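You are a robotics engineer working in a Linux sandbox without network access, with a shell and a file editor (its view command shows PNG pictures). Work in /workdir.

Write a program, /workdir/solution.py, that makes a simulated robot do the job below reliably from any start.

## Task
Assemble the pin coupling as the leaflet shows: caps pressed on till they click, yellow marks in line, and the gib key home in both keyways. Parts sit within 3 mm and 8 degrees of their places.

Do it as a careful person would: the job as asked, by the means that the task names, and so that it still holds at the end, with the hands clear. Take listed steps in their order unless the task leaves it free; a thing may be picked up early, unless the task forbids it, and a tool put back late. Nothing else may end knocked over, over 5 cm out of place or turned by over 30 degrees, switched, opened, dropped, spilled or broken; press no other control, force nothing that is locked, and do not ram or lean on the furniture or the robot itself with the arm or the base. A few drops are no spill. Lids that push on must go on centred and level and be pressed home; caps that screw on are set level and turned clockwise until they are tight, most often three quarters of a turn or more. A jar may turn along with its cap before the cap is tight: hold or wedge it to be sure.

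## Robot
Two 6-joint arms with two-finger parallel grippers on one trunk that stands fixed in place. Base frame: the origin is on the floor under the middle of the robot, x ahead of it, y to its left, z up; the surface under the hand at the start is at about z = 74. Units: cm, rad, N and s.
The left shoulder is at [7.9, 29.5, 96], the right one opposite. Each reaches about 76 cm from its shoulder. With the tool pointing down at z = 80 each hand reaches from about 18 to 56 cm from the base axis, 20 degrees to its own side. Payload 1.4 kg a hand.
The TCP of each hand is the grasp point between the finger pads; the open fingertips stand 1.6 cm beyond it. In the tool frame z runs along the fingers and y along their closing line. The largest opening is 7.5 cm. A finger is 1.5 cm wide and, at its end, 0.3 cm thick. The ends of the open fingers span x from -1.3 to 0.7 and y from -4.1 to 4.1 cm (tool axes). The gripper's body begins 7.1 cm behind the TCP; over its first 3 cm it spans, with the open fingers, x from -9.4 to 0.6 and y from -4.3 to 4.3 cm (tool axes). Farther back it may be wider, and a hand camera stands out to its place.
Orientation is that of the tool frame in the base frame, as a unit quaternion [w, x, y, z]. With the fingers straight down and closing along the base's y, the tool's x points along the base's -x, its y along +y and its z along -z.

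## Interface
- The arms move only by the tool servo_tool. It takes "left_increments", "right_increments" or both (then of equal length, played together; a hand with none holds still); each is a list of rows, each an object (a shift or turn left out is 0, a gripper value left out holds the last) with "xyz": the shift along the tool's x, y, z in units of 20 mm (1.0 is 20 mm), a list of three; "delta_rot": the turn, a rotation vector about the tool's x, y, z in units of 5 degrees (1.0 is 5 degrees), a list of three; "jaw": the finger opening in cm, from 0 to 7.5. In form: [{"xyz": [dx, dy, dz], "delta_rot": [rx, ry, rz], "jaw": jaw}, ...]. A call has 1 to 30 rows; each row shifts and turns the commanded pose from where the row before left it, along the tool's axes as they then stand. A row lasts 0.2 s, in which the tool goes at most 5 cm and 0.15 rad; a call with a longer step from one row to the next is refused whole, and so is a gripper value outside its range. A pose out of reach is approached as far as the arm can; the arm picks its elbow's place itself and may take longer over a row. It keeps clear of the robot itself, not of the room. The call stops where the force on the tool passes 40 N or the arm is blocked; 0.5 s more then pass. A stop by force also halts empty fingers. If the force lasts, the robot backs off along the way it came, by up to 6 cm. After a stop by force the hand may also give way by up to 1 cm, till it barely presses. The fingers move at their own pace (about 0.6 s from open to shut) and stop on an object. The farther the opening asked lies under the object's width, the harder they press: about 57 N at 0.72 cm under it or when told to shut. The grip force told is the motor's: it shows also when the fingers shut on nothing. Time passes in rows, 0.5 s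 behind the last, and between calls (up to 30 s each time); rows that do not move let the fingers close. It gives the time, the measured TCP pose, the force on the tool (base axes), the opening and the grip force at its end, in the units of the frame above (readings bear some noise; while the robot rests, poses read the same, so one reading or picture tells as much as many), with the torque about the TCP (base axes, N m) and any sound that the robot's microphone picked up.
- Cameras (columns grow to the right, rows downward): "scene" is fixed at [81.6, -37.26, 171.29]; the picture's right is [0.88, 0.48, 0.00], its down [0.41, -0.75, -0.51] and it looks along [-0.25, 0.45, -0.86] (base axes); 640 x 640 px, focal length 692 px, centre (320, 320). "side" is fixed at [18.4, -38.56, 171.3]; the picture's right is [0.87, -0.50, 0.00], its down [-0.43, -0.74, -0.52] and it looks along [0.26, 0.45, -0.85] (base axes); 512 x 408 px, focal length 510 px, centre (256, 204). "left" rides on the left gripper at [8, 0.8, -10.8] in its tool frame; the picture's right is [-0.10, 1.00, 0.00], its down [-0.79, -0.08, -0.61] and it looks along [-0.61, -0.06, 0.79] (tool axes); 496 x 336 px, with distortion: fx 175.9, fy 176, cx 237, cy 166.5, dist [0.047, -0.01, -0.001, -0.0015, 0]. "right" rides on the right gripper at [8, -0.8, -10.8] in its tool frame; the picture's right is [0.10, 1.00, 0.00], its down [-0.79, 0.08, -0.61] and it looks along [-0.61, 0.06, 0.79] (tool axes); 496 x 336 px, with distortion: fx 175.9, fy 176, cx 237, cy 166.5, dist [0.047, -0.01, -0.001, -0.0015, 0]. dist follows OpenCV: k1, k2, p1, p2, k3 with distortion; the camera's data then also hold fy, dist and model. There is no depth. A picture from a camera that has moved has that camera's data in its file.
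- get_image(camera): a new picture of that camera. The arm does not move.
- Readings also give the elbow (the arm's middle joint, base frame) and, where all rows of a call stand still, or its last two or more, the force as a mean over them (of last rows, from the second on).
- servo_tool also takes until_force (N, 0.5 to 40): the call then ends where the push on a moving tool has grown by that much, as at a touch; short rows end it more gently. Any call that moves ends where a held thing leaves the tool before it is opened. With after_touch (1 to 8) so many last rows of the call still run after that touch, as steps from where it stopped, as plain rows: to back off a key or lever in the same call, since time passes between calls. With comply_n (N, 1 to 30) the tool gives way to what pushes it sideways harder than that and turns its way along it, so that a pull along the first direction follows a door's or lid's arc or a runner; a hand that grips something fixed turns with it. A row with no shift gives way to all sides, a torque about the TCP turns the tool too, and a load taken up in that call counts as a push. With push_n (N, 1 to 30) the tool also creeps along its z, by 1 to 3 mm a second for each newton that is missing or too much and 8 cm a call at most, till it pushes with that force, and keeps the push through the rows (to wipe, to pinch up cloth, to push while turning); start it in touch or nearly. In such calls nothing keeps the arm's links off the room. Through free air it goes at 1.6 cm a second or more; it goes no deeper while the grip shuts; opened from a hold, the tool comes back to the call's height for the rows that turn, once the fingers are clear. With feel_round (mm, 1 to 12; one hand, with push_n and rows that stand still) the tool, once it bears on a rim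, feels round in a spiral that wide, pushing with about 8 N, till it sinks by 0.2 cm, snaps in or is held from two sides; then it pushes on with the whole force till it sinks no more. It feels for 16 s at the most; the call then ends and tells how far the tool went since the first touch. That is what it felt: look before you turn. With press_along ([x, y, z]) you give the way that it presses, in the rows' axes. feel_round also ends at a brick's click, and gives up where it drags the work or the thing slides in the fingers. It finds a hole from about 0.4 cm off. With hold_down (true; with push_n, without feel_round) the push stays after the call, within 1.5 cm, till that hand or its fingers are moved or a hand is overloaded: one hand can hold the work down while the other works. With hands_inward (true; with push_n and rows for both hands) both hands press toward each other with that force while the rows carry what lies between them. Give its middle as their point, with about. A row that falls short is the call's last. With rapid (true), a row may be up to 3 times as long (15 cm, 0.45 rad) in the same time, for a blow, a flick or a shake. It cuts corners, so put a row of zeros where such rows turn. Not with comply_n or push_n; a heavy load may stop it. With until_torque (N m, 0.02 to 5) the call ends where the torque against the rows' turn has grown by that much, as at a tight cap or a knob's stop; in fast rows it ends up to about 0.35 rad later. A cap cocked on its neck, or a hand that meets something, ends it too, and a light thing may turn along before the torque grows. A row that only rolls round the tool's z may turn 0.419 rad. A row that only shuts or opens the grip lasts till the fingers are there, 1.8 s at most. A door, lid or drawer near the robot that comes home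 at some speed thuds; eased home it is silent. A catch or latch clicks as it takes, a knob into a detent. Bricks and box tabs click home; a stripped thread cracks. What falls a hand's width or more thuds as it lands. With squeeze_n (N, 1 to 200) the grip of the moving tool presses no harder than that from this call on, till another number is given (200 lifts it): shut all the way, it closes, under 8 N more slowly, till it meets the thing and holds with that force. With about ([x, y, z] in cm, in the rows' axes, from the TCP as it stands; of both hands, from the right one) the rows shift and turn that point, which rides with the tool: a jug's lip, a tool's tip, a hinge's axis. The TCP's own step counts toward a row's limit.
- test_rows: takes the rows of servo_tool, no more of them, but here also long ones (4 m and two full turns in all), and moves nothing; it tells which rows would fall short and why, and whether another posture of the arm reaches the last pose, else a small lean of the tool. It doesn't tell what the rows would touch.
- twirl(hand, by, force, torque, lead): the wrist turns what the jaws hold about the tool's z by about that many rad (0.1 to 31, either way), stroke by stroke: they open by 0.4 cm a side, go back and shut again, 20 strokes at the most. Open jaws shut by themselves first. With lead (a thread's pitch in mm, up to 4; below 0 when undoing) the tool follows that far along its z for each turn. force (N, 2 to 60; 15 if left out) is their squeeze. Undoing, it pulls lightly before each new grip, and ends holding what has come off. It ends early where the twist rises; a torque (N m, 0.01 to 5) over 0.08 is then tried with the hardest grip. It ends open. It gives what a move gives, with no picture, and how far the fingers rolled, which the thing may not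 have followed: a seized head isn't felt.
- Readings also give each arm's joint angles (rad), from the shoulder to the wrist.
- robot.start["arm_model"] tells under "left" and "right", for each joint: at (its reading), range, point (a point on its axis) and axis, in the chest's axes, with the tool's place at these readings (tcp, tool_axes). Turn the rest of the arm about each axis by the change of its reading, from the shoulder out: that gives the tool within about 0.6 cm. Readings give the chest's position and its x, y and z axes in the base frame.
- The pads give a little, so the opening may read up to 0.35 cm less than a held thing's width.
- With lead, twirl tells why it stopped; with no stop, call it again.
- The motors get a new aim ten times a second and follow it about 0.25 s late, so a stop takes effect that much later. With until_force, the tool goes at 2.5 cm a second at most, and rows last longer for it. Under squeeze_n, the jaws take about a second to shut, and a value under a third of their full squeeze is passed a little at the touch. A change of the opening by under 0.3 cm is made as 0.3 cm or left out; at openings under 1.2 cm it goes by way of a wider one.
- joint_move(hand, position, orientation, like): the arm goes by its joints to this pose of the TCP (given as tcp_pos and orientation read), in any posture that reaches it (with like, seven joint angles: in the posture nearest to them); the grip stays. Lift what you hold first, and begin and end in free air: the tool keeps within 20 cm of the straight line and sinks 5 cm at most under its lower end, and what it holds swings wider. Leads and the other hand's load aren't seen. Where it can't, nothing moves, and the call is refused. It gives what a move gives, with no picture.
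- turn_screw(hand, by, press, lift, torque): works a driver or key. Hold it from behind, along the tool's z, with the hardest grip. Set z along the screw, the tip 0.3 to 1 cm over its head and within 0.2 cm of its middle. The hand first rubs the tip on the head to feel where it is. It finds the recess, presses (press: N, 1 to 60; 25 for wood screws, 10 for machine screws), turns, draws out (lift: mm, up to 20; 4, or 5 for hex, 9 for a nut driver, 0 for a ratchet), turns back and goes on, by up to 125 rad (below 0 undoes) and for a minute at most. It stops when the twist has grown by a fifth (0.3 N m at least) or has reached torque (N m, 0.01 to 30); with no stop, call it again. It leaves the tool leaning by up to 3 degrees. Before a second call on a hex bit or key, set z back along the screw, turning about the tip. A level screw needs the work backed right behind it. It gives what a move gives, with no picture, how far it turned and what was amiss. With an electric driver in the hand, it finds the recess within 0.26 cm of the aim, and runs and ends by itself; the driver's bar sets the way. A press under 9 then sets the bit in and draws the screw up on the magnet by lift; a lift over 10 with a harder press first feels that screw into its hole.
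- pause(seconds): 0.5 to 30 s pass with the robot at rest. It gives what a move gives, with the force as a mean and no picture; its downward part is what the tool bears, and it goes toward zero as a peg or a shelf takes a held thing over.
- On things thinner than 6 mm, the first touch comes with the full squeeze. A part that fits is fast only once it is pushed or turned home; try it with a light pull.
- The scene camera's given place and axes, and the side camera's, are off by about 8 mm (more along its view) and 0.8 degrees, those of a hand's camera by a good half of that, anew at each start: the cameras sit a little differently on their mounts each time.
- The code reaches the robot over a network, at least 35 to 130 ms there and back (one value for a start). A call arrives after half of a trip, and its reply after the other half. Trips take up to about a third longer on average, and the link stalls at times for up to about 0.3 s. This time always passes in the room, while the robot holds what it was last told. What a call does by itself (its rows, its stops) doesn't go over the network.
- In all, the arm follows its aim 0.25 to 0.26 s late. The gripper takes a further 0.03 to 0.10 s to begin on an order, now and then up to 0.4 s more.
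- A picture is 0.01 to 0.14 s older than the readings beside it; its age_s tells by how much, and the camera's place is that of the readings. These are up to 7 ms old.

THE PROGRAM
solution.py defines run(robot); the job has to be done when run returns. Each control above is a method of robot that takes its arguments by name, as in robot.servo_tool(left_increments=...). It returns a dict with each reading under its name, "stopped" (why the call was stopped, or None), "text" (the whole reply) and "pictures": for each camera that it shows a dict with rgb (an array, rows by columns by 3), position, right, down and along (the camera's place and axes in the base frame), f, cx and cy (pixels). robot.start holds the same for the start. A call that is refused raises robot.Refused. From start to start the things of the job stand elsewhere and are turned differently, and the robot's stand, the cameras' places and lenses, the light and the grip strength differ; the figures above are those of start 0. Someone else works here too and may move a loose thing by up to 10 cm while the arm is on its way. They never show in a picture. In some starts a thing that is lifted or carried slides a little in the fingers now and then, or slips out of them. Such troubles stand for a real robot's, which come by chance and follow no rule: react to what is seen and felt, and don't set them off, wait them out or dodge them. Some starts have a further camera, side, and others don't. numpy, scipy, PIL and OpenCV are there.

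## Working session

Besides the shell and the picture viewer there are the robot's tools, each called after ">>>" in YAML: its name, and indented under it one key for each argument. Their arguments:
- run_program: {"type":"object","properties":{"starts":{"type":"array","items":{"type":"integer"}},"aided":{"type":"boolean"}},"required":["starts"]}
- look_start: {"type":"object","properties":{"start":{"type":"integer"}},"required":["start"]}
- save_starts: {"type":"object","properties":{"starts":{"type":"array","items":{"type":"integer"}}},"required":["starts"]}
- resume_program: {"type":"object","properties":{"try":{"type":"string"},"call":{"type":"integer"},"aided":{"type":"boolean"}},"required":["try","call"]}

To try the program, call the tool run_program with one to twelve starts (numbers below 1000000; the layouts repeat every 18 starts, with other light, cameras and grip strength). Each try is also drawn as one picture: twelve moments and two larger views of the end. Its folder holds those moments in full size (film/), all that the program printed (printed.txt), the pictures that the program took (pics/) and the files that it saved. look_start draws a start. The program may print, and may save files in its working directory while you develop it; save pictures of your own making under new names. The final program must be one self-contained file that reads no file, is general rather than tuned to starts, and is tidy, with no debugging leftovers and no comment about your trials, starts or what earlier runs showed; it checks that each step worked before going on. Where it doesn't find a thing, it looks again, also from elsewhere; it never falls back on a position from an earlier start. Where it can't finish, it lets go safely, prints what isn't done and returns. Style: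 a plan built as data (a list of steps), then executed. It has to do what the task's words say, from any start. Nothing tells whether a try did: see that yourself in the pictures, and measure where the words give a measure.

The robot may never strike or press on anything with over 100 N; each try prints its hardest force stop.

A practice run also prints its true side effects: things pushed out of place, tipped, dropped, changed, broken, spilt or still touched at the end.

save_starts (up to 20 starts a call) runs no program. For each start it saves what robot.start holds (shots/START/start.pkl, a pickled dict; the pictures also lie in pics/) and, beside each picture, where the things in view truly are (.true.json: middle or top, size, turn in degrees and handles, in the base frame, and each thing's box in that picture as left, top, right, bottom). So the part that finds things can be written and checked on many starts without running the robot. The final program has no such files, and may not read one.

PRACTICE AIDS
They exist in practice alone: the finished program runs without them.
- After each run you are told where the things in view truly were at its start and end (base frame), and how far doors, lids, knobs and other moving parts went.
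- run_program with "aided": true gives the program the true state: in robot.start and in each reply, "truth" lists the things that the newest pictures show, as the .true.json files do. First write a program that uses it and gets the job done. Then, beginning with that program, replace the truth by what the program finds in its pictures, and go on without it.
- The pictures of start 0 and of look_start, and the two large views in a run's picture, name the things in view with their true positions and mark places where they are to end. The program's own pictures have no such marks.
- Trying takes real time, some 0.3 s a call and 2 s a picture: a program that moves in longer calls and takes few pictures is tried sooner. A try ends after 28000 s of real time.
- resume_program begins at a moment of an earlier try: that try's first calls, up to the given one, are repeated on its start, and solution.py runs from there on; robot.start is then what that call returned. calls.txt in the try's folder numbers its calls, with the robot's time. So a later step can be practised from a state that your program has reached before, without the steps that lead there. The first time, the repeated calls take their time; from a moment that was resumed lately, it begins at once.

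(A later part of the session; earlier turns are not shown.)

```bash
cd /workdir && cat p/88_work.py p/90_plan.py
```

```text
# ---------------------------------------------------------------- taking parts and putting them in

LINED_UP = 0.1        # how far beside its seat a part may stand before it is pushed in
HOME = 0.25           # and how far from its place when it is in
PRESS_FORCE = 12.0
TRIES = 16


def centred(hold, grip):
    """A part's pose in the tool frame once the pads have squared and centred it."""
    R = turn(np.cross(grip[:3, 2], unit(grip[:3, 2] * (Y if hold.endwise else 1 - Y)))) @ grip[:3, :3]
    if hold in KEY.holds:
        face = R[:, abs(R[1]).argmax()]
        R = turn(np.cross(face, np.sign(face[1]) * Y)) @ R
    return pose(carry(grip, hold.pinch) * (1, 0, 1) - R @ hold.pinch, R)


def offset(thing, seat):
    """Where a part's foot stands in a seat's frame."""
    return carry(inv(seat.T), thing.T[:3, 3])


def turn_in(thing, seat):
    return azimuth((inv(seat.T) @ thing.T)[:3, 0])


def has_caught(thing, seat):
    return is_upright(thing.T) and -0.8 < offset(thing, seat)[2] < seat.bite and norm(offset(thing, seat)[:2]) < 0.9


def is_aligned(thing, seat):
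    return not thing.kind.keyed or abs(turn_in(thing, seat)) < rad(6)


class Worker:
    def __init__(self, robot):
        self.scene = Scene(robot)
        self.motion = Motion(robot, self.scene)
        self.lookout = Lookout(self.scene, self.motion)
        self.attempt = None     # the hand at work and the pose that it is to go to

    # ---- taking

    def reach_for(self, thing, stance):
        """Brings the open fingers round a part, looking at it on the way."""
        hand, motion = stance.hand, self.motion

        def tool(height=0.0):
            return steadied(hand, shifted(stance.tool(thing.T), height * Z), Z)

        self.attempt = hand, tool()
        motion.travel(hand, hover_of(hand, tool(), stance.lift), tool(), max(stance.opening, stance.grip.hold.width + 2))
        self.lookout.confirm(hand, thing, 0.6 if is_upright(thing.T) else 0.25)
        motion.line(hand, hover_of(hand, tool(), stance.lift - 0.6), jaw=stance.opening)
        self.lookout.confirm(hand, thing)
        motion.lower(hand, tool(0.3), TOUCH_FORCE + 6, step=0.5)
        for share in (1.0, 0.8, 0.7, 0.7):
            self.scene.look(hand.name, thing)
            miss = (tool() - hand.T)[:3, 3]
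            if norm(miss[:2]) < 0.2 and abs(miss[2]) < 0.12:
                break
            motion.line(hand, shifted(tool(), (share - 1) * miss), until_force=TOUCH_FORCE + 6)
        if not thing.depth and 0 < fingertips(tool()) - carry(thing.T, thing.kind.shape.corners)[:, 2].min() < 0.2:
            motion.lower(hand, tool(-0.8), TOUCH_FORCE - 2, step=0.15)
        return norm((hand.T - tool())[:3, 3]) < 0.6

    def grasp(self, thing, stance):
        hand, hold, kind = stance.hand, stance.grip.hold, thing.kind
        if self.reach_for(thing, stance):
            hand.idle = hand.force
            self.motion.jaw(hand, 0, squeeze_n=kind.squeeze)
        if not -kind.give < hand.width - hold.width < 0.12:
            self.motion.jaw(hand, stance.opening)
            self.motion.rise(hand, 1.0, stance.lift)
            thing.checked = False
            if thing.depth:
                self.scene.lose(thing)
            raise Trouble(f"the fingers missed the {kind.name}")
        thing.rebase(stance.variant)
        slip = (0.08, 1.5) if is_upright(thing.T) else (0.15, 4.0)
        spin = 0.5 + deg(math.sqrt(thing.doubt(hand)[5, 5])) * (kind is not KEY)
        thing.reset(centred(hold, inv(hand.T) @ thing.T), spread_of(0.02, 0.02, 0.02, 0.3, 0.3, spin), hand)
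        hand.held, hand.hold, thing.state = thing, hold, "held"
        hand.allow_slip(*slip, 0.05 + 0.05 * hold.width)

    # ---- putting in

    def observe(self, hand, seat, thing):
        """Looks at a part and its seat with the hand's own camera and, at a seat with a rim, with the other's."""
        if hand.held:
            hand.allow_slip(0.015, 0.3)
        stack = [seat.parent] + self.scene.on(seat.parent) * (seat.parent.kind is PIN) if seat.parent else []
        return [self.scene.look(watcher.name, *stack, thing) for watcher in [hand] + [self.motion.other(hand)] * bool(seat.rims)]

    def line_up(self, hand, seat, tool, rim):
        """Comes down to just over a rim, looking after each step."""
        for height in [1.0] * bool(norm(offset(hand.held, seat)[:2]) > 0.4) + [0.55, 0.5, 0.45]:
            self.motion.line(hand, tool(rim + height), until_force=TOUCH_FORCE + 6)
            self.observe(hand, seat, hand.held)
            if height < 1 and norm(offset(hand.held, seat)[:2]) < LINED_UP:
                break

    def push(self, hand, seat, force, **options):
        self.motion.press(hand, force, seat.T[:3, 2], **options)
        hand.allow_slip(0.05, 1)
        self.observe(hand, seat, hand.held)

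    def insert(self, hand, seat, tool, feel):
        """Lowers the held part into a seat, feeling round on a rim if asked to. Returns whether it has caught."""
        thing, last_rim = hand.held, min(seat.rims, default=0.0)
        for rim in seat.rims:
            self.line_up(hand, seat, tool, rim)
        hand.idle = hand.force
        if seat.parent in self.scene.all(BASE, PIN, UPPER):
            self.scene.begun = [(thing.kind, seat)]
        for force in (TOUCH_FORCE, TOUCH_FORCE + 5):
            self.motion.lower(hand, tool(-1.0), force, up=seat.over(1)[:3, 3] - seat.T[:3, 3])
            hand.allow_slip(0.05, 1)
            self.observe(hand, seat, thing)
            height = (thing.T - seat.T)[2, 3]
            if height < max(seat.bite, HOME) or abs(height - last_rim) < 0.15:
                break
        if seat.rims and not has_caught(thing, seat) and (feel or height < last_rim - 0.15):
            self.push(hand, seat, PRESS_FORCE, feel_round=3)
        return has_caught(thing, seat) or not seat.rims

    def press_home(self, hand, seat):
        clicks, force = self.motion.clicks, max(seat.force, PRESS_FORCE)
        for more in (0, 5) if seat.force or (seat.rims and offset(hand.held, seat)[2] > HOME / 2) else ():
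            self.push(hand, seat, force + more)
            if self.motion.clicks > clicks if seat.clicks else offset(hand.held, seat)[2] < HOME / 2:
                break

    def stance_at(self, hand, seat):
        """How a hand can have its part in a seat or, failing that, deep enough to let go of it."""
        grip, most = Grip(hand.hold, hand.held.local), seat.bite - 0.1 if seat.rims else 1.0
        for care, short in [(care, 0.0) for care in CARES] + [(CARES[-1], most / 2), (CARES[-1], most)]:
            stance = Planner(self.scene, hand.held, care).put(hand, grip, seat, short)
            if stance:
                return stance
        raise Trouble(f"no room to put the {hand.held.kind.name} in as it is held")

    def put(self, hand, seat):
        """Takes the held part to a seat and leaves it there."""
        thing, motion, pushes = hand.held, self.motion, 0

        def tool(height):
            return steadied(hand, seat.over(height) @ stance.variant @ inv(thing.local), thing.local[:3, 3])

        for _ in range(5):
            stance = self.stance_at(hand, seat)
            self.attempt = hand, tool(0)
            motion.travel(hand, hover_of(hand, tool(0), stance.lift), tool(0))
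            if seat.rims:
                self.lookout.watch(hand, tool(min(seat.rims)), tool(0))
            self.observe(hand, seat, thing)
            if norm(twist_of(inv(stance.grip.local) @ thing.local) * (1, 1, 1, 3, 3, 0)) > 0.5:
                continue
            if self.insert(hand, seat, tool, feel=pushes > 0):
                if TILTS[0] - rad(4) < tilt_of(hand.T) < STEEPEST:
                    self.press_home(hand, seat)
                return self.let_go(hand, seat, stance)
            height, pushes = offset(thing, seat)[2], pushes + 1
            motion.rise(hand, seat.depth + 0.4 - height, max(stance.lift - height, 1.0))
            hand.allow_slip(0.05, 1, 0.1)
            if pushes == 2:
                self.scene.shunned.append(self.attempt)
            elif pushes > 2:
                break
        raise Trouble(f"the {thing.kind.name} doesn't go in")

    def let_go(self, hand, seat, stance):
        """Opens the fingers, lifts them clear and looks whether the part has stayed."""
        thing, place = hand.held, seat.turned(turn_in(hand.held, seat))
        if not seat.rims:
            place.local = shifted(place.local, (thing.T - place.T)[:3, 3] * (1, 1, 0))
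        if seat.lean:
            self.motion.line(hand, place.leant(0.85).over(0.15) @ inv(thing.local), partly=True, until_force=TOUCH_FORCE + 6)
        hand.held, thing.state = None, "loose"
        self.settle(thing, place.leant())
        if seat.parent in self.scene.all(*RACKS):
            seat.parent.loosen(level_spread(seat.parent.T, 0.1, 0.5, 0, 0))
        if seat.parent in self.scene.all(PIN):
            seat.parent.loosen(spread_of(0.01, 0.01, 0, PIN.wobble, PIN.wobble, 0))
        self.motion.jaw(hand, stance.opening)
        self.motion.rise(hand, 1.0, stance.lift)
        thing.checked = place.T[2, 2] > 0.99
        if thing.checked and not self.has_stayed(hand, thing, place):
            self.scene.lose(thing)
            raise Trouble(f"the {thing.kind.name} hasn't stayed in its place")
        if thing.checked and thing.kind is SHAFT:
            self.lookout.find_keyway(thing)

    def settle(self, thing, place):
        """Takes a part to be at rest in a place."""
        room = deg(place.lean) / 6
        spread = level_spread(place.T, 0.03 * (1 + room) if place.rims else 0.5, 2 + room, thing.kind.wobble + room, 0.12)
        thing.reset(place.local, spread, place.parent)
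        thing.depth = place.depth

    def has_stayed(self, hand, thing, place):
        """Whether a part shows in its place from two sides."""
        own, *others = views = self.observe(hand, place, thing)
        merit = self.judge(views, thing, place)
        if merit > CLEAR_MERIT and all(Search(self.scene, [view], thing).worth()[0] > GOOD_MERIT for view in others):
            return True
        for viewer in islice(self.lookout.circle(thing, thing.middle, azimuth(thing.middle - own.eye)), 2):
            merit = self.judge([self.scene.look(viewer.name, thing)], thing, place)
            if merit > CLEAR_MERIT:
                break
        return merit > DOUBTFUL_MERIT

    def judge(self, views, thing, place):
        """How well some pictures bear out a part in its place, or else leaning, higher up or turned; it is taken to be there."""
        search = Search(self.scene, views, thing)
        merit = search.worth()[0]
        others = place.leanings() + (place.heights() if merit < SURE_MERIT else [])
        others += [place.turned(quarter * math.pi / 2) for quarter in (1, 2, 3) if thing.kind.mark]
        rival, other = search.best_of(thing.kind, others)
        if rival > max(merit + 0.15, CLEAR_MERIT):
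            self.settle(thing, other)
            return rival
        return merit

    def set_down(self, hand):
        """Stands or lays the held part where there is room for it."""
        planner, grip = Planner(self.scene, hand.held), Grip(hand.hold, hand.held.local)
        on_table = [place for place in planner.stands(anyhow=True) if not place.rims]
        for places, short in ((planner.stands(), 0.0), (planner.beds(), 0.0), (on_table + planner.beds(), 1.0)):
            for place in places:
                stance = planner.put(hand, grip, place, short)
                if stance and self.scene.failures(hand, stance.tool(place.T)) < 0.5:
                    return self.put(hand, place)
        raise GiveUp(f"no place for the {hand.held.kind.name}")

    # ---- whole steps

    def choose(self, kind, seat):
        """A loose part of a kind and its route to a seat. One that lies goes first, while there is most room."""
        scene = self.scene
        self.lookout.check(kind)

        def rank(choice):
            care, thing = choice
            return scene.doubts(thing), care == CARES[-1], is_upright(thing.T), -care, norm(thing.middle - seat.T[:3, 3])

        for care, thing in sorted(product(CARES, [thing for thing in scene.all(kind) if thing.state == "loose"]), key=rank):
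            if not thing.turn_known and is_upright(thing.T):
                self.lookout.find_keyway(thing)
            route = Planner(self.scene, thing, care).route(seat)
            if route.pick:
                return thing, route
        return None, None

    def bring(self, thing, route):
        stance = route.pick
        self.grasp(thing, stance)
        self.motion.rise(stance.hand, thing.depth + 0.4, thing.depth + 2, thing.T[:3, 2] if thing.depth else Z)
        self.scene.look(stance.hand.name, thing)
        self.put(stance.hand, route.seat)

    def press_again(self, thing, seat):
        """Grips a part that has caught in its seat anew and presses it on."""
        planner = Planner(self.scene, thing, 0.5)
        stance = next((pick for pick in planner.picks(thing.T, thing.depth) if planner.put(pick.hand, pick.grip, seat)), None)
        if not stance:
            raise Trouble(f"no room to press the {thing.kind.name} on")
        self.grasp(thing, stance)
        self.press_home(stance.hand, replace(seat, force=max(seat.force, PRESS_FORCE)))
        self.let_go(stance.hand, seat, replace(stance, lift=max(stance.lift, seat.depth + 1.2)))

    def free_hands(self):
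        for hand in self.scene.hands.values():
            if hand.held:
                self.set_down(hand)

    def fit_part(self, kind, seat):
        """Brings a part of a kind home in a seat and returns it."""
        clicks, presses, swings = self.motion.clicks, 0, [0.0, 0.5, -0.5]
        self.scene.shunned, self.scene.begun, self.scene.empty = [], [], []
        for _ in range(TRIES):
            try:
                self.attempt = None
                self.free_hands()
                self.lookout.seek_lost()
                thing = next((thing for thing in self.scene.all(kind) if has_caught(thing, seat)), None)
                if thing and not thing.turn_known:
                    self.lookout.find_keyway(thing)
                if thing and is_aligned(thing, seat):
                    if norm(offset(thing, seat)) < HOME and (not seat.clicks or self.motion.clicks > clicks or presses > 1):
                        thing.state = "seated"
                        thing.attach(seat.parent)
                        return thing
                    presses += 1
                    self.press_again(thing, seat)
                    continue
                thing, route = self.choose(kind, seat)
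                if thing and (self.scene.doubts(thing) + len(swings) < 5 or not swings):
                    self.bring(thing, route)
                elif swings:
                    self.lookout.survey(swings.pop(0))
                else:
                    raise GiveUp(f"no {kind.name} can be found or reached")
            except GiveUp:
                raise
            except Exception as trouble:
                print(trouble)
                self.scene.shunned += [self.attempt] * bool(self.attempt)
        raise GiveUp(f"the {kind.name} could not be put in")

    def stand_down(self):
        """Lets go of what is held, over the table if there is no better place, and draws both hands back."""
        for action in (self.free_hands, self.free_hands, self.lay_down, self.motion.park_both):
            try:
                action()
            except (Trouble, GiveUp) as trouble:
                print(trouble)

    def lay_down(self):
        for hand in self.scene.hands.values():
            if hand.held:
                self.motion.lower(hand, shifted(hand.T, (TABLE - fingertips(hand.T)) * Z), TOUCH_FORCE, step=0.5)
                self.scene.forget(hand.held)
                hand.held = None
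                self.motion.jaw(hand, hand.width + 1.5)
                self.motion.rise(hand, 4.0, 6.0)


# ---------------------------------------------------------------- the plan

@dataclass
class Step:
    name: str
    kind: Kind
    on: str          # the step whose part carries it
    at: tuple        # its place in that part's frame
    rims: tuple      # the rest is as in Seat
    bite: float
    force: float = 0.0
    clicks: bool = False


PINS = list(enumerate(sorted(PIN_PLACES), 1))
PLAN = [
    Step("centring piece", CENTRING, "lower half", (0, 0, FLANGE_TOP - 0.6), (0.6,), 0.35),
    *[Step(f"pin {i}", PIN, "lower half", (*at, FLANGE_TOP - 1.3), (1.3,), 1.0) for i, at in PINS],
    *[Step(f"washer {i}", WASHER, f"pin {i}", (0, 0, 1.8), (2.7,), 1.7) for i, _ in PINS],
    *[Step(f"buffer {i}", BUFFER, f"pin {i}", (0, 0, 2.2), (2.3,), 1.9, 20) for i, _ in PINS],
    *[Step(f"cap {i}", CAP, f"pin {i}", (0, 0, 3.9), (0.6,), 0.45, 25, clicks=True) for i, _ in PINS],
    Step("upper half", UPPER, "lower half", (0, 0, FLANGE_TOP + 1.0), (2.75, 1.5), 1.2),
    Step("shaft", SHAFT, "upper half", (0, 0, 0.6), (2.8,), 2.4),
    Step("gib key", KEY, "upper half", (0, 1.02, HUB_TOP - 2.5), (5.9, 2.5), 2.1, 20),
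]


def find_base(worker):
    worker.lookout.first_look()
    for swing in (0.0, 0.5, -0.5):
        worker.lookout.survey(swing)
        if worker.scene.all(BASE):
            return worker.scene.all(BASE)[0]
    raise GiveUp("the lower half can't be found")


def carry_out(worker, step, done):
    seat = Seat(done[step.on], pose(step.at), step.rims, step.bite, step.force, step.clicks)
    done[step.name] = worker.fit_part(step.kind, seat)


def run(robot):
    worker, done = Worker(robot), {}
    try:
        done["lower half"] = find_base(worker)
        for step in PLAN:
            carry_out(worker, step, done)
    except GiveUp as reason:
        print(reason)
    finally:
        worker.stand_down()
        left = [step.name for step in PLAN if step.name not in done]
        print("Not done: " + ", ".join(left) if left else "The coupling is assembled.")
```

```bash
cd /workdir && cat p/76_grips.py p/80_motion.py
```

```text
# ---------------------------------------------------------------- choosing grips

TILTS = np.radians([-32, -25, -15, -5, 5, 15, 25, 33, 40, 46, 51, 55, 58, 62])
SPINS = [spun(rad(angle)) for angle in range(0, 360, 15)]
KEY_SPINS = [spun(rad(angle)) for angle in range(-45, 46, 15)]     # closing fingers turn the key in a round hole
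ASKEW = np.radians([0, 22, -22])                                   # and a part that lies
MARGINS = {0.7: 0.0, 0.45: 0.3, 0.25: 1.0}     # room between an open finger and the part, and its cost
REGRIP_COST, RETRY_COST = 4.0, 3.0
STEEPEST = rad(63)     # tilt of the fingers, unless there is no other way
PLAY_ALONG = 0.3       # by which the fingers may miss their place along a part that lies
TOPPLE = 104           # the tilt from which a cap that is upside down falls on its side


@dataclass(eq=False)
class Grip:
    hold: Hold
    local: np.ndarray     # the part's pose in the tool frame


@dataclass(eq=False)
class Stance:
    """How a hand stands to a part that it takes or puts down."""
    cost: float
    hand: Hand
    grip: Grip
    variant: np.ndarray   # a turn of the part that makes no difference to the job
    opening: float
    lift: float           # how much higher the part and the open fingers are free

    def tool(self, P):
        return P @ self.variant @ inv(self.grip.local)


@dataclass
class Route:
    """A grip for a part and the seat that it takes the part to, with the cost of the whole way."""
    cost: float = math.inf
    pick: Stance = None
    seat: Seat = None


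def pad_point(tilt, rise):
    """The point of a pad that is to meet a part, that high over the pad's lowest corner."""
    ahead, _, up = attitude(0, tilt)
    outline = np.array([(PAD_NEAR, 0, -4), (PAD_NEAR, 0, PAD_END), (PAD_FAR, 0, PAD_END), (pad_far_edge(-4), 0, -4)])
    u, h = outline @ ahead, outline @ up
    k = h.argmin()
    near, far = np.interp(h[k] + rise, h[k::-1], u[k::-1]), np.interp(h[k] + rise, h[k:], u[k:])
    return up * (h[k] + rise) + ahead * min((near + far) / 2, near + 0.6)


def pinching(point, heading, tilt, rise):
    R = attitude(heading, tilt)
    return pose(point - R @ pad_point(tilt, rise), R)


def fingertips(T):
    """The height of the fingers' lowest corner."""
    return carry(T, [(PAD_NEAR, 0, PAD_END), (PAD_FAR, 0, PAD_END)])[:, 2].min()


def variants_of(kind):
    return [pose()] if kind.keyed else SPINS


def is_sound(kind, grip, play=0.0):
    """Whether the fingers meet the part with their pads alone, also with some play along it."""
    def gap(more, along=0.0):
        return kind.shape.distance(carry(inv(grip.local), hand_points(grip.hold.width + more)) + along * Z).min()
    return gap(-0.4) < 0.02 < min(gap(0.2, along) for along in {-play, 0.0, play})


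@lru_cache(maxsize=20)
def upright_grips(kind):
    grips = [Grip(hold, inv(pinching(hold.pinch, rad(heading), tilt, hold.rise)))
             for hold in kind.holds for heading in hold.headings for tilt in TILTS]
    return [grip for grip in grips if is_sound(kind, grip)]


def lying_grips(kind, P, play):
    """The grips for a part that doesn't stand, each with the end of it that is to come up."""
    ground, grips = carry(P, kind.shape.corners)[:, 2].min(), []
    ends = [pose()] + [pose(2 * kind.shape.middle[2] * Z, turn(math.pi * Y))] * kind.two_way
    headings = azimuth(P[:3, 2]) + np.radians([0, 180] if P[2, 2] > -0.9 else np.arange(0, 360, 30))
    for hold in [hold for hold in kind.holds if abs(P[2, 2]) < 0.3 or not hold.endwise]:
        for V in ends[:1 if hold.pinch[2] == kind.shape.middle[2] else 2]:
            point = carry(P @ V, hold.pinch)
            rises = {min(rise, point[2] - ground - 0.14) for rise in (0.65, 0.4)}
            variants = [inv(P) @ pose(point) @ spun(angle) @ pose(-point) @ P @ V for angle in ASKEW[:1 if hold.endwise else 3]]
            grips += [(Grip(hold, inv(pinching(point, heading + hold.endwise * math.pi / 2, tilt, rise)) @ P @ V), variants)
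                      for heading, tilt, rise in product(headings, TILTS, rises)]
    return [(grip, variants) for grip, variants in grips if is_sound(kind, grip, play * (not grip.hold.endwise))]


def hover_of(hand, T, height):
    """The pose that high over a tool's pose, drawn back along the fingers' gap as far as it has to be."""
    behind = unit(np.cross(Z, T[:3, 1]))
    hovers = [shifted(T, height * Z + back * behind) for back in (0, 1, 2.5, 4)]
    return next((hover for hover in hovers if hand.leeway_at(angles_of(hand.side, hover)) > 0.02), hovers[0])


def awkwardness(hand, T, depth, least):
    """What speaks against a tool pose from which the hand also has to rise by depth."""
    q = angles_of(hand.side, T)
    spare = hand.leeway_at(q)
    if spare > least:
        spare = min(spare, hand.leeway_at(angles_of(hand.side, shifted(T, (depth + 0.4) * Z))))
    if spare <= least:
        return math.inf
    return 0.12 / (spare + 0.02) + ((tilt_of(T) - rad(15)) / rad(35)) ** 2 + 0.1 * q[5] ** 2


class Planner:
    """Finds how to bring one part to a seat: at once, or by way of places where it is gripped anew."""

    def __init__(self, scene, thing, care=1.0):
        self.scene, self.thing, self.kind, self.room = scene, thing, thing.kind, Room(scene, thing, care)
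        self.least_leeway, self.play, self.steepest = 0.02 * care, PLAY_ALONG * care, STEEPEST / care

    def stance(self, hand, grip, P, variants, depth):
        """The best way to have the part at P in that grip, or None."""
        best, tools = None, P @ np.array(variants) @ inv(grip.local)
        lowest = (tools[:, 2, :3] @ hand_points(grip.hold.width).T + tools[:, 2, 3:]).min(1)
        clear = [height > TABLE and tilt_of(T) < self.steepest for height, T in zip(lowest, tools)]
        tools, variants = tools[clear], list(compress(variants, clear))
        wider = [2.2 * abs(V[1, 0]) * (self.kind is KEY) + 1.8 * norm(V[:2, 2]) for V in variants]
        costs = [awkwardness(hand, T, depth, self.least_leeway) + grip.hold.cost + more * (1 if is_upright(P) else 4) + RETRY_COST * self.scene.failures(hand, T)
                 for T, more in zip(tools, wider)]
        for i in np.argsort(costs):
            if costs[i] >= (best.cost if best else math.inf):
                break
            lift = max(depth, carry(P, self.kind.shape.corners)[:, 2].max() - fingertips(tools[i])) + 1.2
            hover = hover_of(hand, tools[i], lift)
            for margin, cost in MARGINS.items() if hand.leeway_at(angles_of(hand.side, hover)) > self.least_leeway else ():
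                opening = grip.hold.width + 2 * margin + wider[i]
                gap = self.room.hand_gap(tools[i], opening)
                if gap > 0 and all(self.room.hand_gap(T, opening) > 0 for T in (hover, (hover + tools[i]) / 2)):
                    cost += costs[i] + 4 * max(0.25 - gap, 0)
                    if not best or cost < best.cost:
                        best = Stance(cost, hand, grip, variants[i], opening, lift)
                    break
        return best

    def picks(self, P, depth, variants=None):
        """The ways to take the part from a pose, the best first."""
        if is_upright(P):
            grips = [(grip, variants or variants_of(self.kind)) for grip in upright_grips(self.kind)]
        else:
            grips = lying_grips(self.kind, P, self.play)
        stances = [self.stance(hand, grip, P, variants, depth) for hand in self.scene.hands.values() for grip, variants in grips]
        return sorted(filter(None, stances), key=lambda stance: stance.cost)

    def put(self, hand, grip, seat, short=0.0):
        """The best way to have the part in a seat, or that much short of it."""
        stance = self.stance(hand, grip, seat.over(short), variants_of(self.kind), max(seat.depth - short, 0))
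        if stance and seat.lean:
            leant = self.stance(hand, grip, seat.leant().over(short), [stance.variant], 0)
            return leant and replace(leant, cost=(leant.cost + stance.cost) / 2, lift=max(leant.lift, stance.lift))
        return stance and replace(stance, lift=stance.lift + short)

    def leg(self, picks, seat, limit=math.inf):
        """The best route to a seat with one of some grips; it has no grip if none costs less than the limit."""
        best = Route()
        for pick in picks:
            if pick.cost >= min(best.cost, limit):
                break
            put = self.put(pick.hand, pick.grip, seat)
            if put and pick.cost + put.cost < min(best.cost, limit):
                best = Route(pick.cost + put.cost, pick, seat)
        return best

    @cached_property
    def free_spots(self):
        """Points on the table with room for the part, those that both hands reach best first."""
        around = disc(max(self.kind.shape.radius + 2, 4), 0.5)
        around, spots = np.c_[around, np.full(len(around), 0.7)], []
        grid = [np.array([x, y, TABLE]) for x in range(24, 62, 2) for y in range(-40, 41, 2)]
        for p in sorted(grid, key=lambda p: sum((norm(p - root_of(side)) - 42) ** 2 for side in SIDES.values())):
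            if (len(spots) < 12 and all(norm(p - q) > 7 for q in spots)
                    and (norm(self.scene.bare - p, axis=1) < 4).sum() > 40 and self.room.gap(p + around, 0.0) > 0.1):
                spots.append(p)
        return spots

    def stands(self, anyhow=False):
        """Places where the part can stand for a while, the safest first."""
        places = sockets_for(self.scene, self.kind, self.thing)
        if 0 in self.kind.rests or anyhow:
            places += [Seat(None, pose(p)) for p in self.free_spots]
        return [replace(seat, local=seat.local @ V) for seat in places for V in (SPINS[::2] if self.kind.keyed else [pose()])]

    def on_table(self, tilts, spots):
        return [Seat(None, resting(self.kind, p, TABLE, *angles)) for p in spots for angles in product(self.kind.rolls, tilts, range(0, 360, 30))]

    def beds(self):
        """Places where it can lie, or from which it falls on its side."""
        tilts = [tilt for tilt in self.kind.rests if 0 < abs(tilt) < 180] + [TOPPLE] * (180 in self.kind.rests)
        return self.on_table(tilts, self.free_spots)

    def by_stand(self, picks, seat, best):
        """The best route to a seat by way of a stand, unless another one is better."""
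        lasts = self.picks(seat.T, seat.depth)[:40]
        for stand in self.stands():
            extra = REGRIP_COST + 4 * (self.kind is PIN and not stand.rims)
            second = self.leg(lasts, replace(stand.leant(), lean=0), best.cost - extra - picks[0].cost)
            first = self.leg(picks[:40], stand, best.cost - extra - second.cost) if second.pick else Route()
            if first.pick:
                best = replace(first, cost=first.cost + second.cost + extra)
        return best

    def to_seat(self, picks, seat):
        """The best route to a seat, by way of a stand if that is better."""
        best = self.leg(picks, seat) if self.thing.turn_known else Route()
        return self.by_stand(picks, seat, best) if self.thing.turn_known and best.cost > REGRIP_COST + 2 else best

    def to_stand(self, picks):
        """The best route that brings a lying part to stand."""
        best = Route()
        for stand in self.stands() + self.on_table([self.kind.slant] * bool(self.kind.slant), self.free_spots[:3]):
            best = min(best, self.leg(picks, stand, best.cost), key=lambda route: route.cost)
        return best

    def to_bed(self, picks, seat):
        """A route that lays a part down elsewhere, from where it can be brought to a seat or to stand."""
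        firsts = sorted((self.leg(picks[:30], bed) for bed in self.beds()), key=lambda route: route.cost)
        for first in [route for route in firsts[:20] if route.pick]:
            seconds = self.picks(first.seat.T, 0.0)
            if (self.thing.turn_known and self.leg(seconds, seat).pick) or self.to_stand(seconds).pick:
                return first
        return Route()

    def route(self, seat):
        """The first stretch of the best way to a seat."""
        thing = self.thing
        picks = self.picks(thing.T, thing.depth, KEY_SPINS if self.kind is KEY and thing.depth < 2 else None)
        ways = [partial(self.to_seat, picks, seat)]
        if not is_upright(thing.T):
            ways.insert(0 if self.kind.slant else 1, partial(self.to_stand, picks))
            ways.append(partial(self.to_bed, picks, seat))
        return next((route for route in (way() for way in ways if picks) if route.pick), Route())


# ---------------------------------------------------------------- moving

TAKE_UP = rad(0.03)       # a joint's play is taken up for a move longer than this
LEAST_TURN = rad(1.2)     # the wrist's friction swallows a smaller turn
STIFFNESS = 13.0          # N for each cm that the hand is pushed up from its aim
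TOUCH_FORCE = 8.0


class Trouble(Exception):
    """A step didn't go as it should."""


class GiveUp(Exception):
    """A step can't be done."""


def rows_through(poses):
    """The rows of servo_tool that lead from the first of some poses through the others."""
    rows = []
    for a, b in zip(poses, poses[1:]):
        step = twist_of(inv(a) @ b)
        n = math.ceil(max(norm(step[:3]) / 4.8, norm(step[3:]) / 0.145, 0.1))
        rows += [{"xyz": (turn(-i * step[3:] / n) @ step[:3] / n / 2).tolist(),
                  "delta_rot": (np.degrees(step[3:]) / n / 5).tolist()} for i in range(n)]
    return rows


def trailing(behind, way, most):
    """How far something that follows the joints loosely is behind them after they have gone a way."""
    for step in np.diff(way, axis=0):
        behind = np.clip(behind + step, -most, most)
    return behind


def steadied(hand, T, point):
    """A tool pose with the hand's present turn if that is too near to mend; a point in its frame keeps its place."""
    R = hand.T[:3, :3]
    return T if norm(turn_of(R.T @ T[:3, :3])) > LEAST_TURN else pose(carry(T, point) - R @ point, R)


class Motion:
    """Moves the hands to true poses, making up for the arms' errors, play and friction."""

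    def __init__(self, robot, scene):
        self.robot, self.scene, self.clicks = robot, scene, 0

    def other(self, hand):
        return next(other for other in self.scene.hands.values() if other is not hand)

    def call(self, hand, rows, **options):
        """Plays some rows and takes in the readings. Returns whether it went unstopped."""
        before = hand.q
        try:
            reply = self.robot.servo_tool(**{hand.name + "_increments": rows}, **options)
        except self.robot.Refused as refusal:
            raise Trouble(f"a move was refused: {refusal}") from None
        for each in self.scene.hands.values():
            each.read(reply)
        self.clicks += any(sound in str(reply.get("heard")) for sound in ("snap", "click"))
        hand.play = trailing(hand.play, [before, hand.q], PLAY)
        hand.lag = np.where(abs(hand.q - before) > TAKE_UP, np.sign(hand.q - before) * LAG, hand.lag)
        hand.stir(hand.q - before, 3 if reply["stopped"] or "push_n" in options else 1)
        if hand.held and not hand.grips(hand.hold):
            self.scene.lose(hand.held)
            name, hand.held = hand.held.kind.name, None
            raise Trouble(f"the {name} left the fingers")
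        return not reply["stopped"]

    def play(self, hand, way, jaw=None, **options):
        """Takes a hand through true joint angles. Returns whether it got there."""
        q, (play, lag), first = hand.true_q, (hand.play, hand.lag), (hand.play, hand.lag)
        readings, aims = [hand.q], [hand.q + lag]
        for target in way:
            sense = np.sign(target - q)
            q, play, lag = np.where(abs(target - q) > TAKE_UP, (target, sense * PLAY, sense * LAG), (q, play, lag))
            readings.append(hand.reading_for(target) + play)
            aims.append(readings[-1] + lag)
        rows = rows_through([chain(hand.side, aim)[0] for aim in aims])
        if jaw is not None:
            rows[0]["jaw"] = float(min(jaw, 7.5))
        if not all(self.call(hand, rows[at:at + 30], **options) for at in range(0, len(rows), 30)):
            return False
        hand.play, hand.lag = trailing(first[0], readings[:-1] + [hand.q], PLAY), trailing(first[1], aims, LAG)
        self.scene.belief.stamp += 1
        return norm((chain(hand.side, way[-1])[0] - hand.T)[:3, 3]) < 1.5

    def jaw(self, hand, width, **options):
        self.call(hand, [{"jaw": float(min(width, 7.5))}], **options)

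    def line(self, hand, *poses, step=1.0, partly=False, **options):
        """Goes straight from pose to pose; if partly, no farther than the arm reaches."""
        way = [q for a, b in zip((hand.T, *poses), poses) for q in straight(hand.side, a, b, step)]
        least = min(-0.035, hand.leeway_at(hand.true_q) - 0.005)
        within = list(takewhile(lambda q: hand.leeway_at(q) > least, way))
        if len(within) < len(way) and not partly:
            raise Trouble(f"the {hand.name} hand can't reach that far")
        return bool(within) and self.play(hand, within, **options)

    def lower(self, hand, T, force, step=0.3, up=Z):
        """Goes level to over a pose and then down to it, unless it touches something first."""
        return self.line(hand, shifted(T, up * (up @ (hand.T - T)[:3, 3])), T, step=step, until_force=force)

    def rise(self, hand, free, height, up=Z):
        """Draws the hand straight up until it is free, and on to a height; a load on it swallows part of a lift."""
        clear, goal = shifted(hand.T, free * up), hover_of(hand, hand.T, height)
        for _ in range(3):
            self.line(hand, *[clear] * bool(hand.T[2, 3] < clear[2, 3]), goal, step=0.7, partly=True)
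            if hand.T[2, 3] > goal[2, 3] - 0.5:
                return

    def press(self, hand, force, up, **options):
        """Pushes down with a force and takes the load off again."""
        self.call(hand, [{"xyz": [0, 0, 0]}] * 5, push_n=force, press_along=(-up @ hand.T[:3, :3]).tolist(), **options)
        load = (hand.force - hand.idle) @ up
        if load > 4:
            self.line(hand, shifted(hand.T, (load - 2) / STIFFNESS * up))

    def travel(self, hand, T, then=None, jaw=None):
        """Goes to a pose by a clear way. The other hand makes room there, and at the pose that comes then."""
        other, needed = self.other(hand), balls_at(hand, T, T if then is None else then)
        for attempt, care in enumerate((1.0, 1.0, 0.5, 0.1)):
            if attempt or balls_gap(other.balls(), needed) < ARM_GAP:
                if not self.park(other, needed, 5.0 * attempt) or attempt > 2:
                    self.park(hand)
                    self.park(other, needed, 5.0 * attempt)
            way = find_way(Room(self.scene), hand, other, T, max(hand.width, jaw or 0), care)
            if way and self.play(hand, way, jaw):
                return
            needed = np.concatenate([needed, hand.balls()], axis=1)
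        raise Trouble(f"no way for the {hand.name} hand")

    def park(self, hand, needed=None, spare=0.0):
        """Draws a hand back, so far that the balls that the other arm needs are free, if it can with some to spare."""
        room = Room(self.scene)
        parks = [(math.inf if needed is None else balls_gap(balls_at(hand, T), needed) - ARM_GAP, T)
                 for T in parks_of(hand.side) if room.hand_gap(T, hand.width) > 1]
        for care, (gap, T) in product(CARES, sorted(parks, key=lambda park: max(spare - park[0], 0))):
            if gap > 0 and norm((hand.T - T)[:3, 3]) < 2:
                return True
            way = gap > 0 and find_way(room, hand, self.other(hand), T, hand.width, care)
            if way:
                return self.play(hand, way)
        return False

    def park_both(self):
        """Returns whether both hands are drawn back."""
        left, right = self.scene.hands.values()
        return (self.park(left) & self.park(right)) or (self.park(left) & self.park(right))
```

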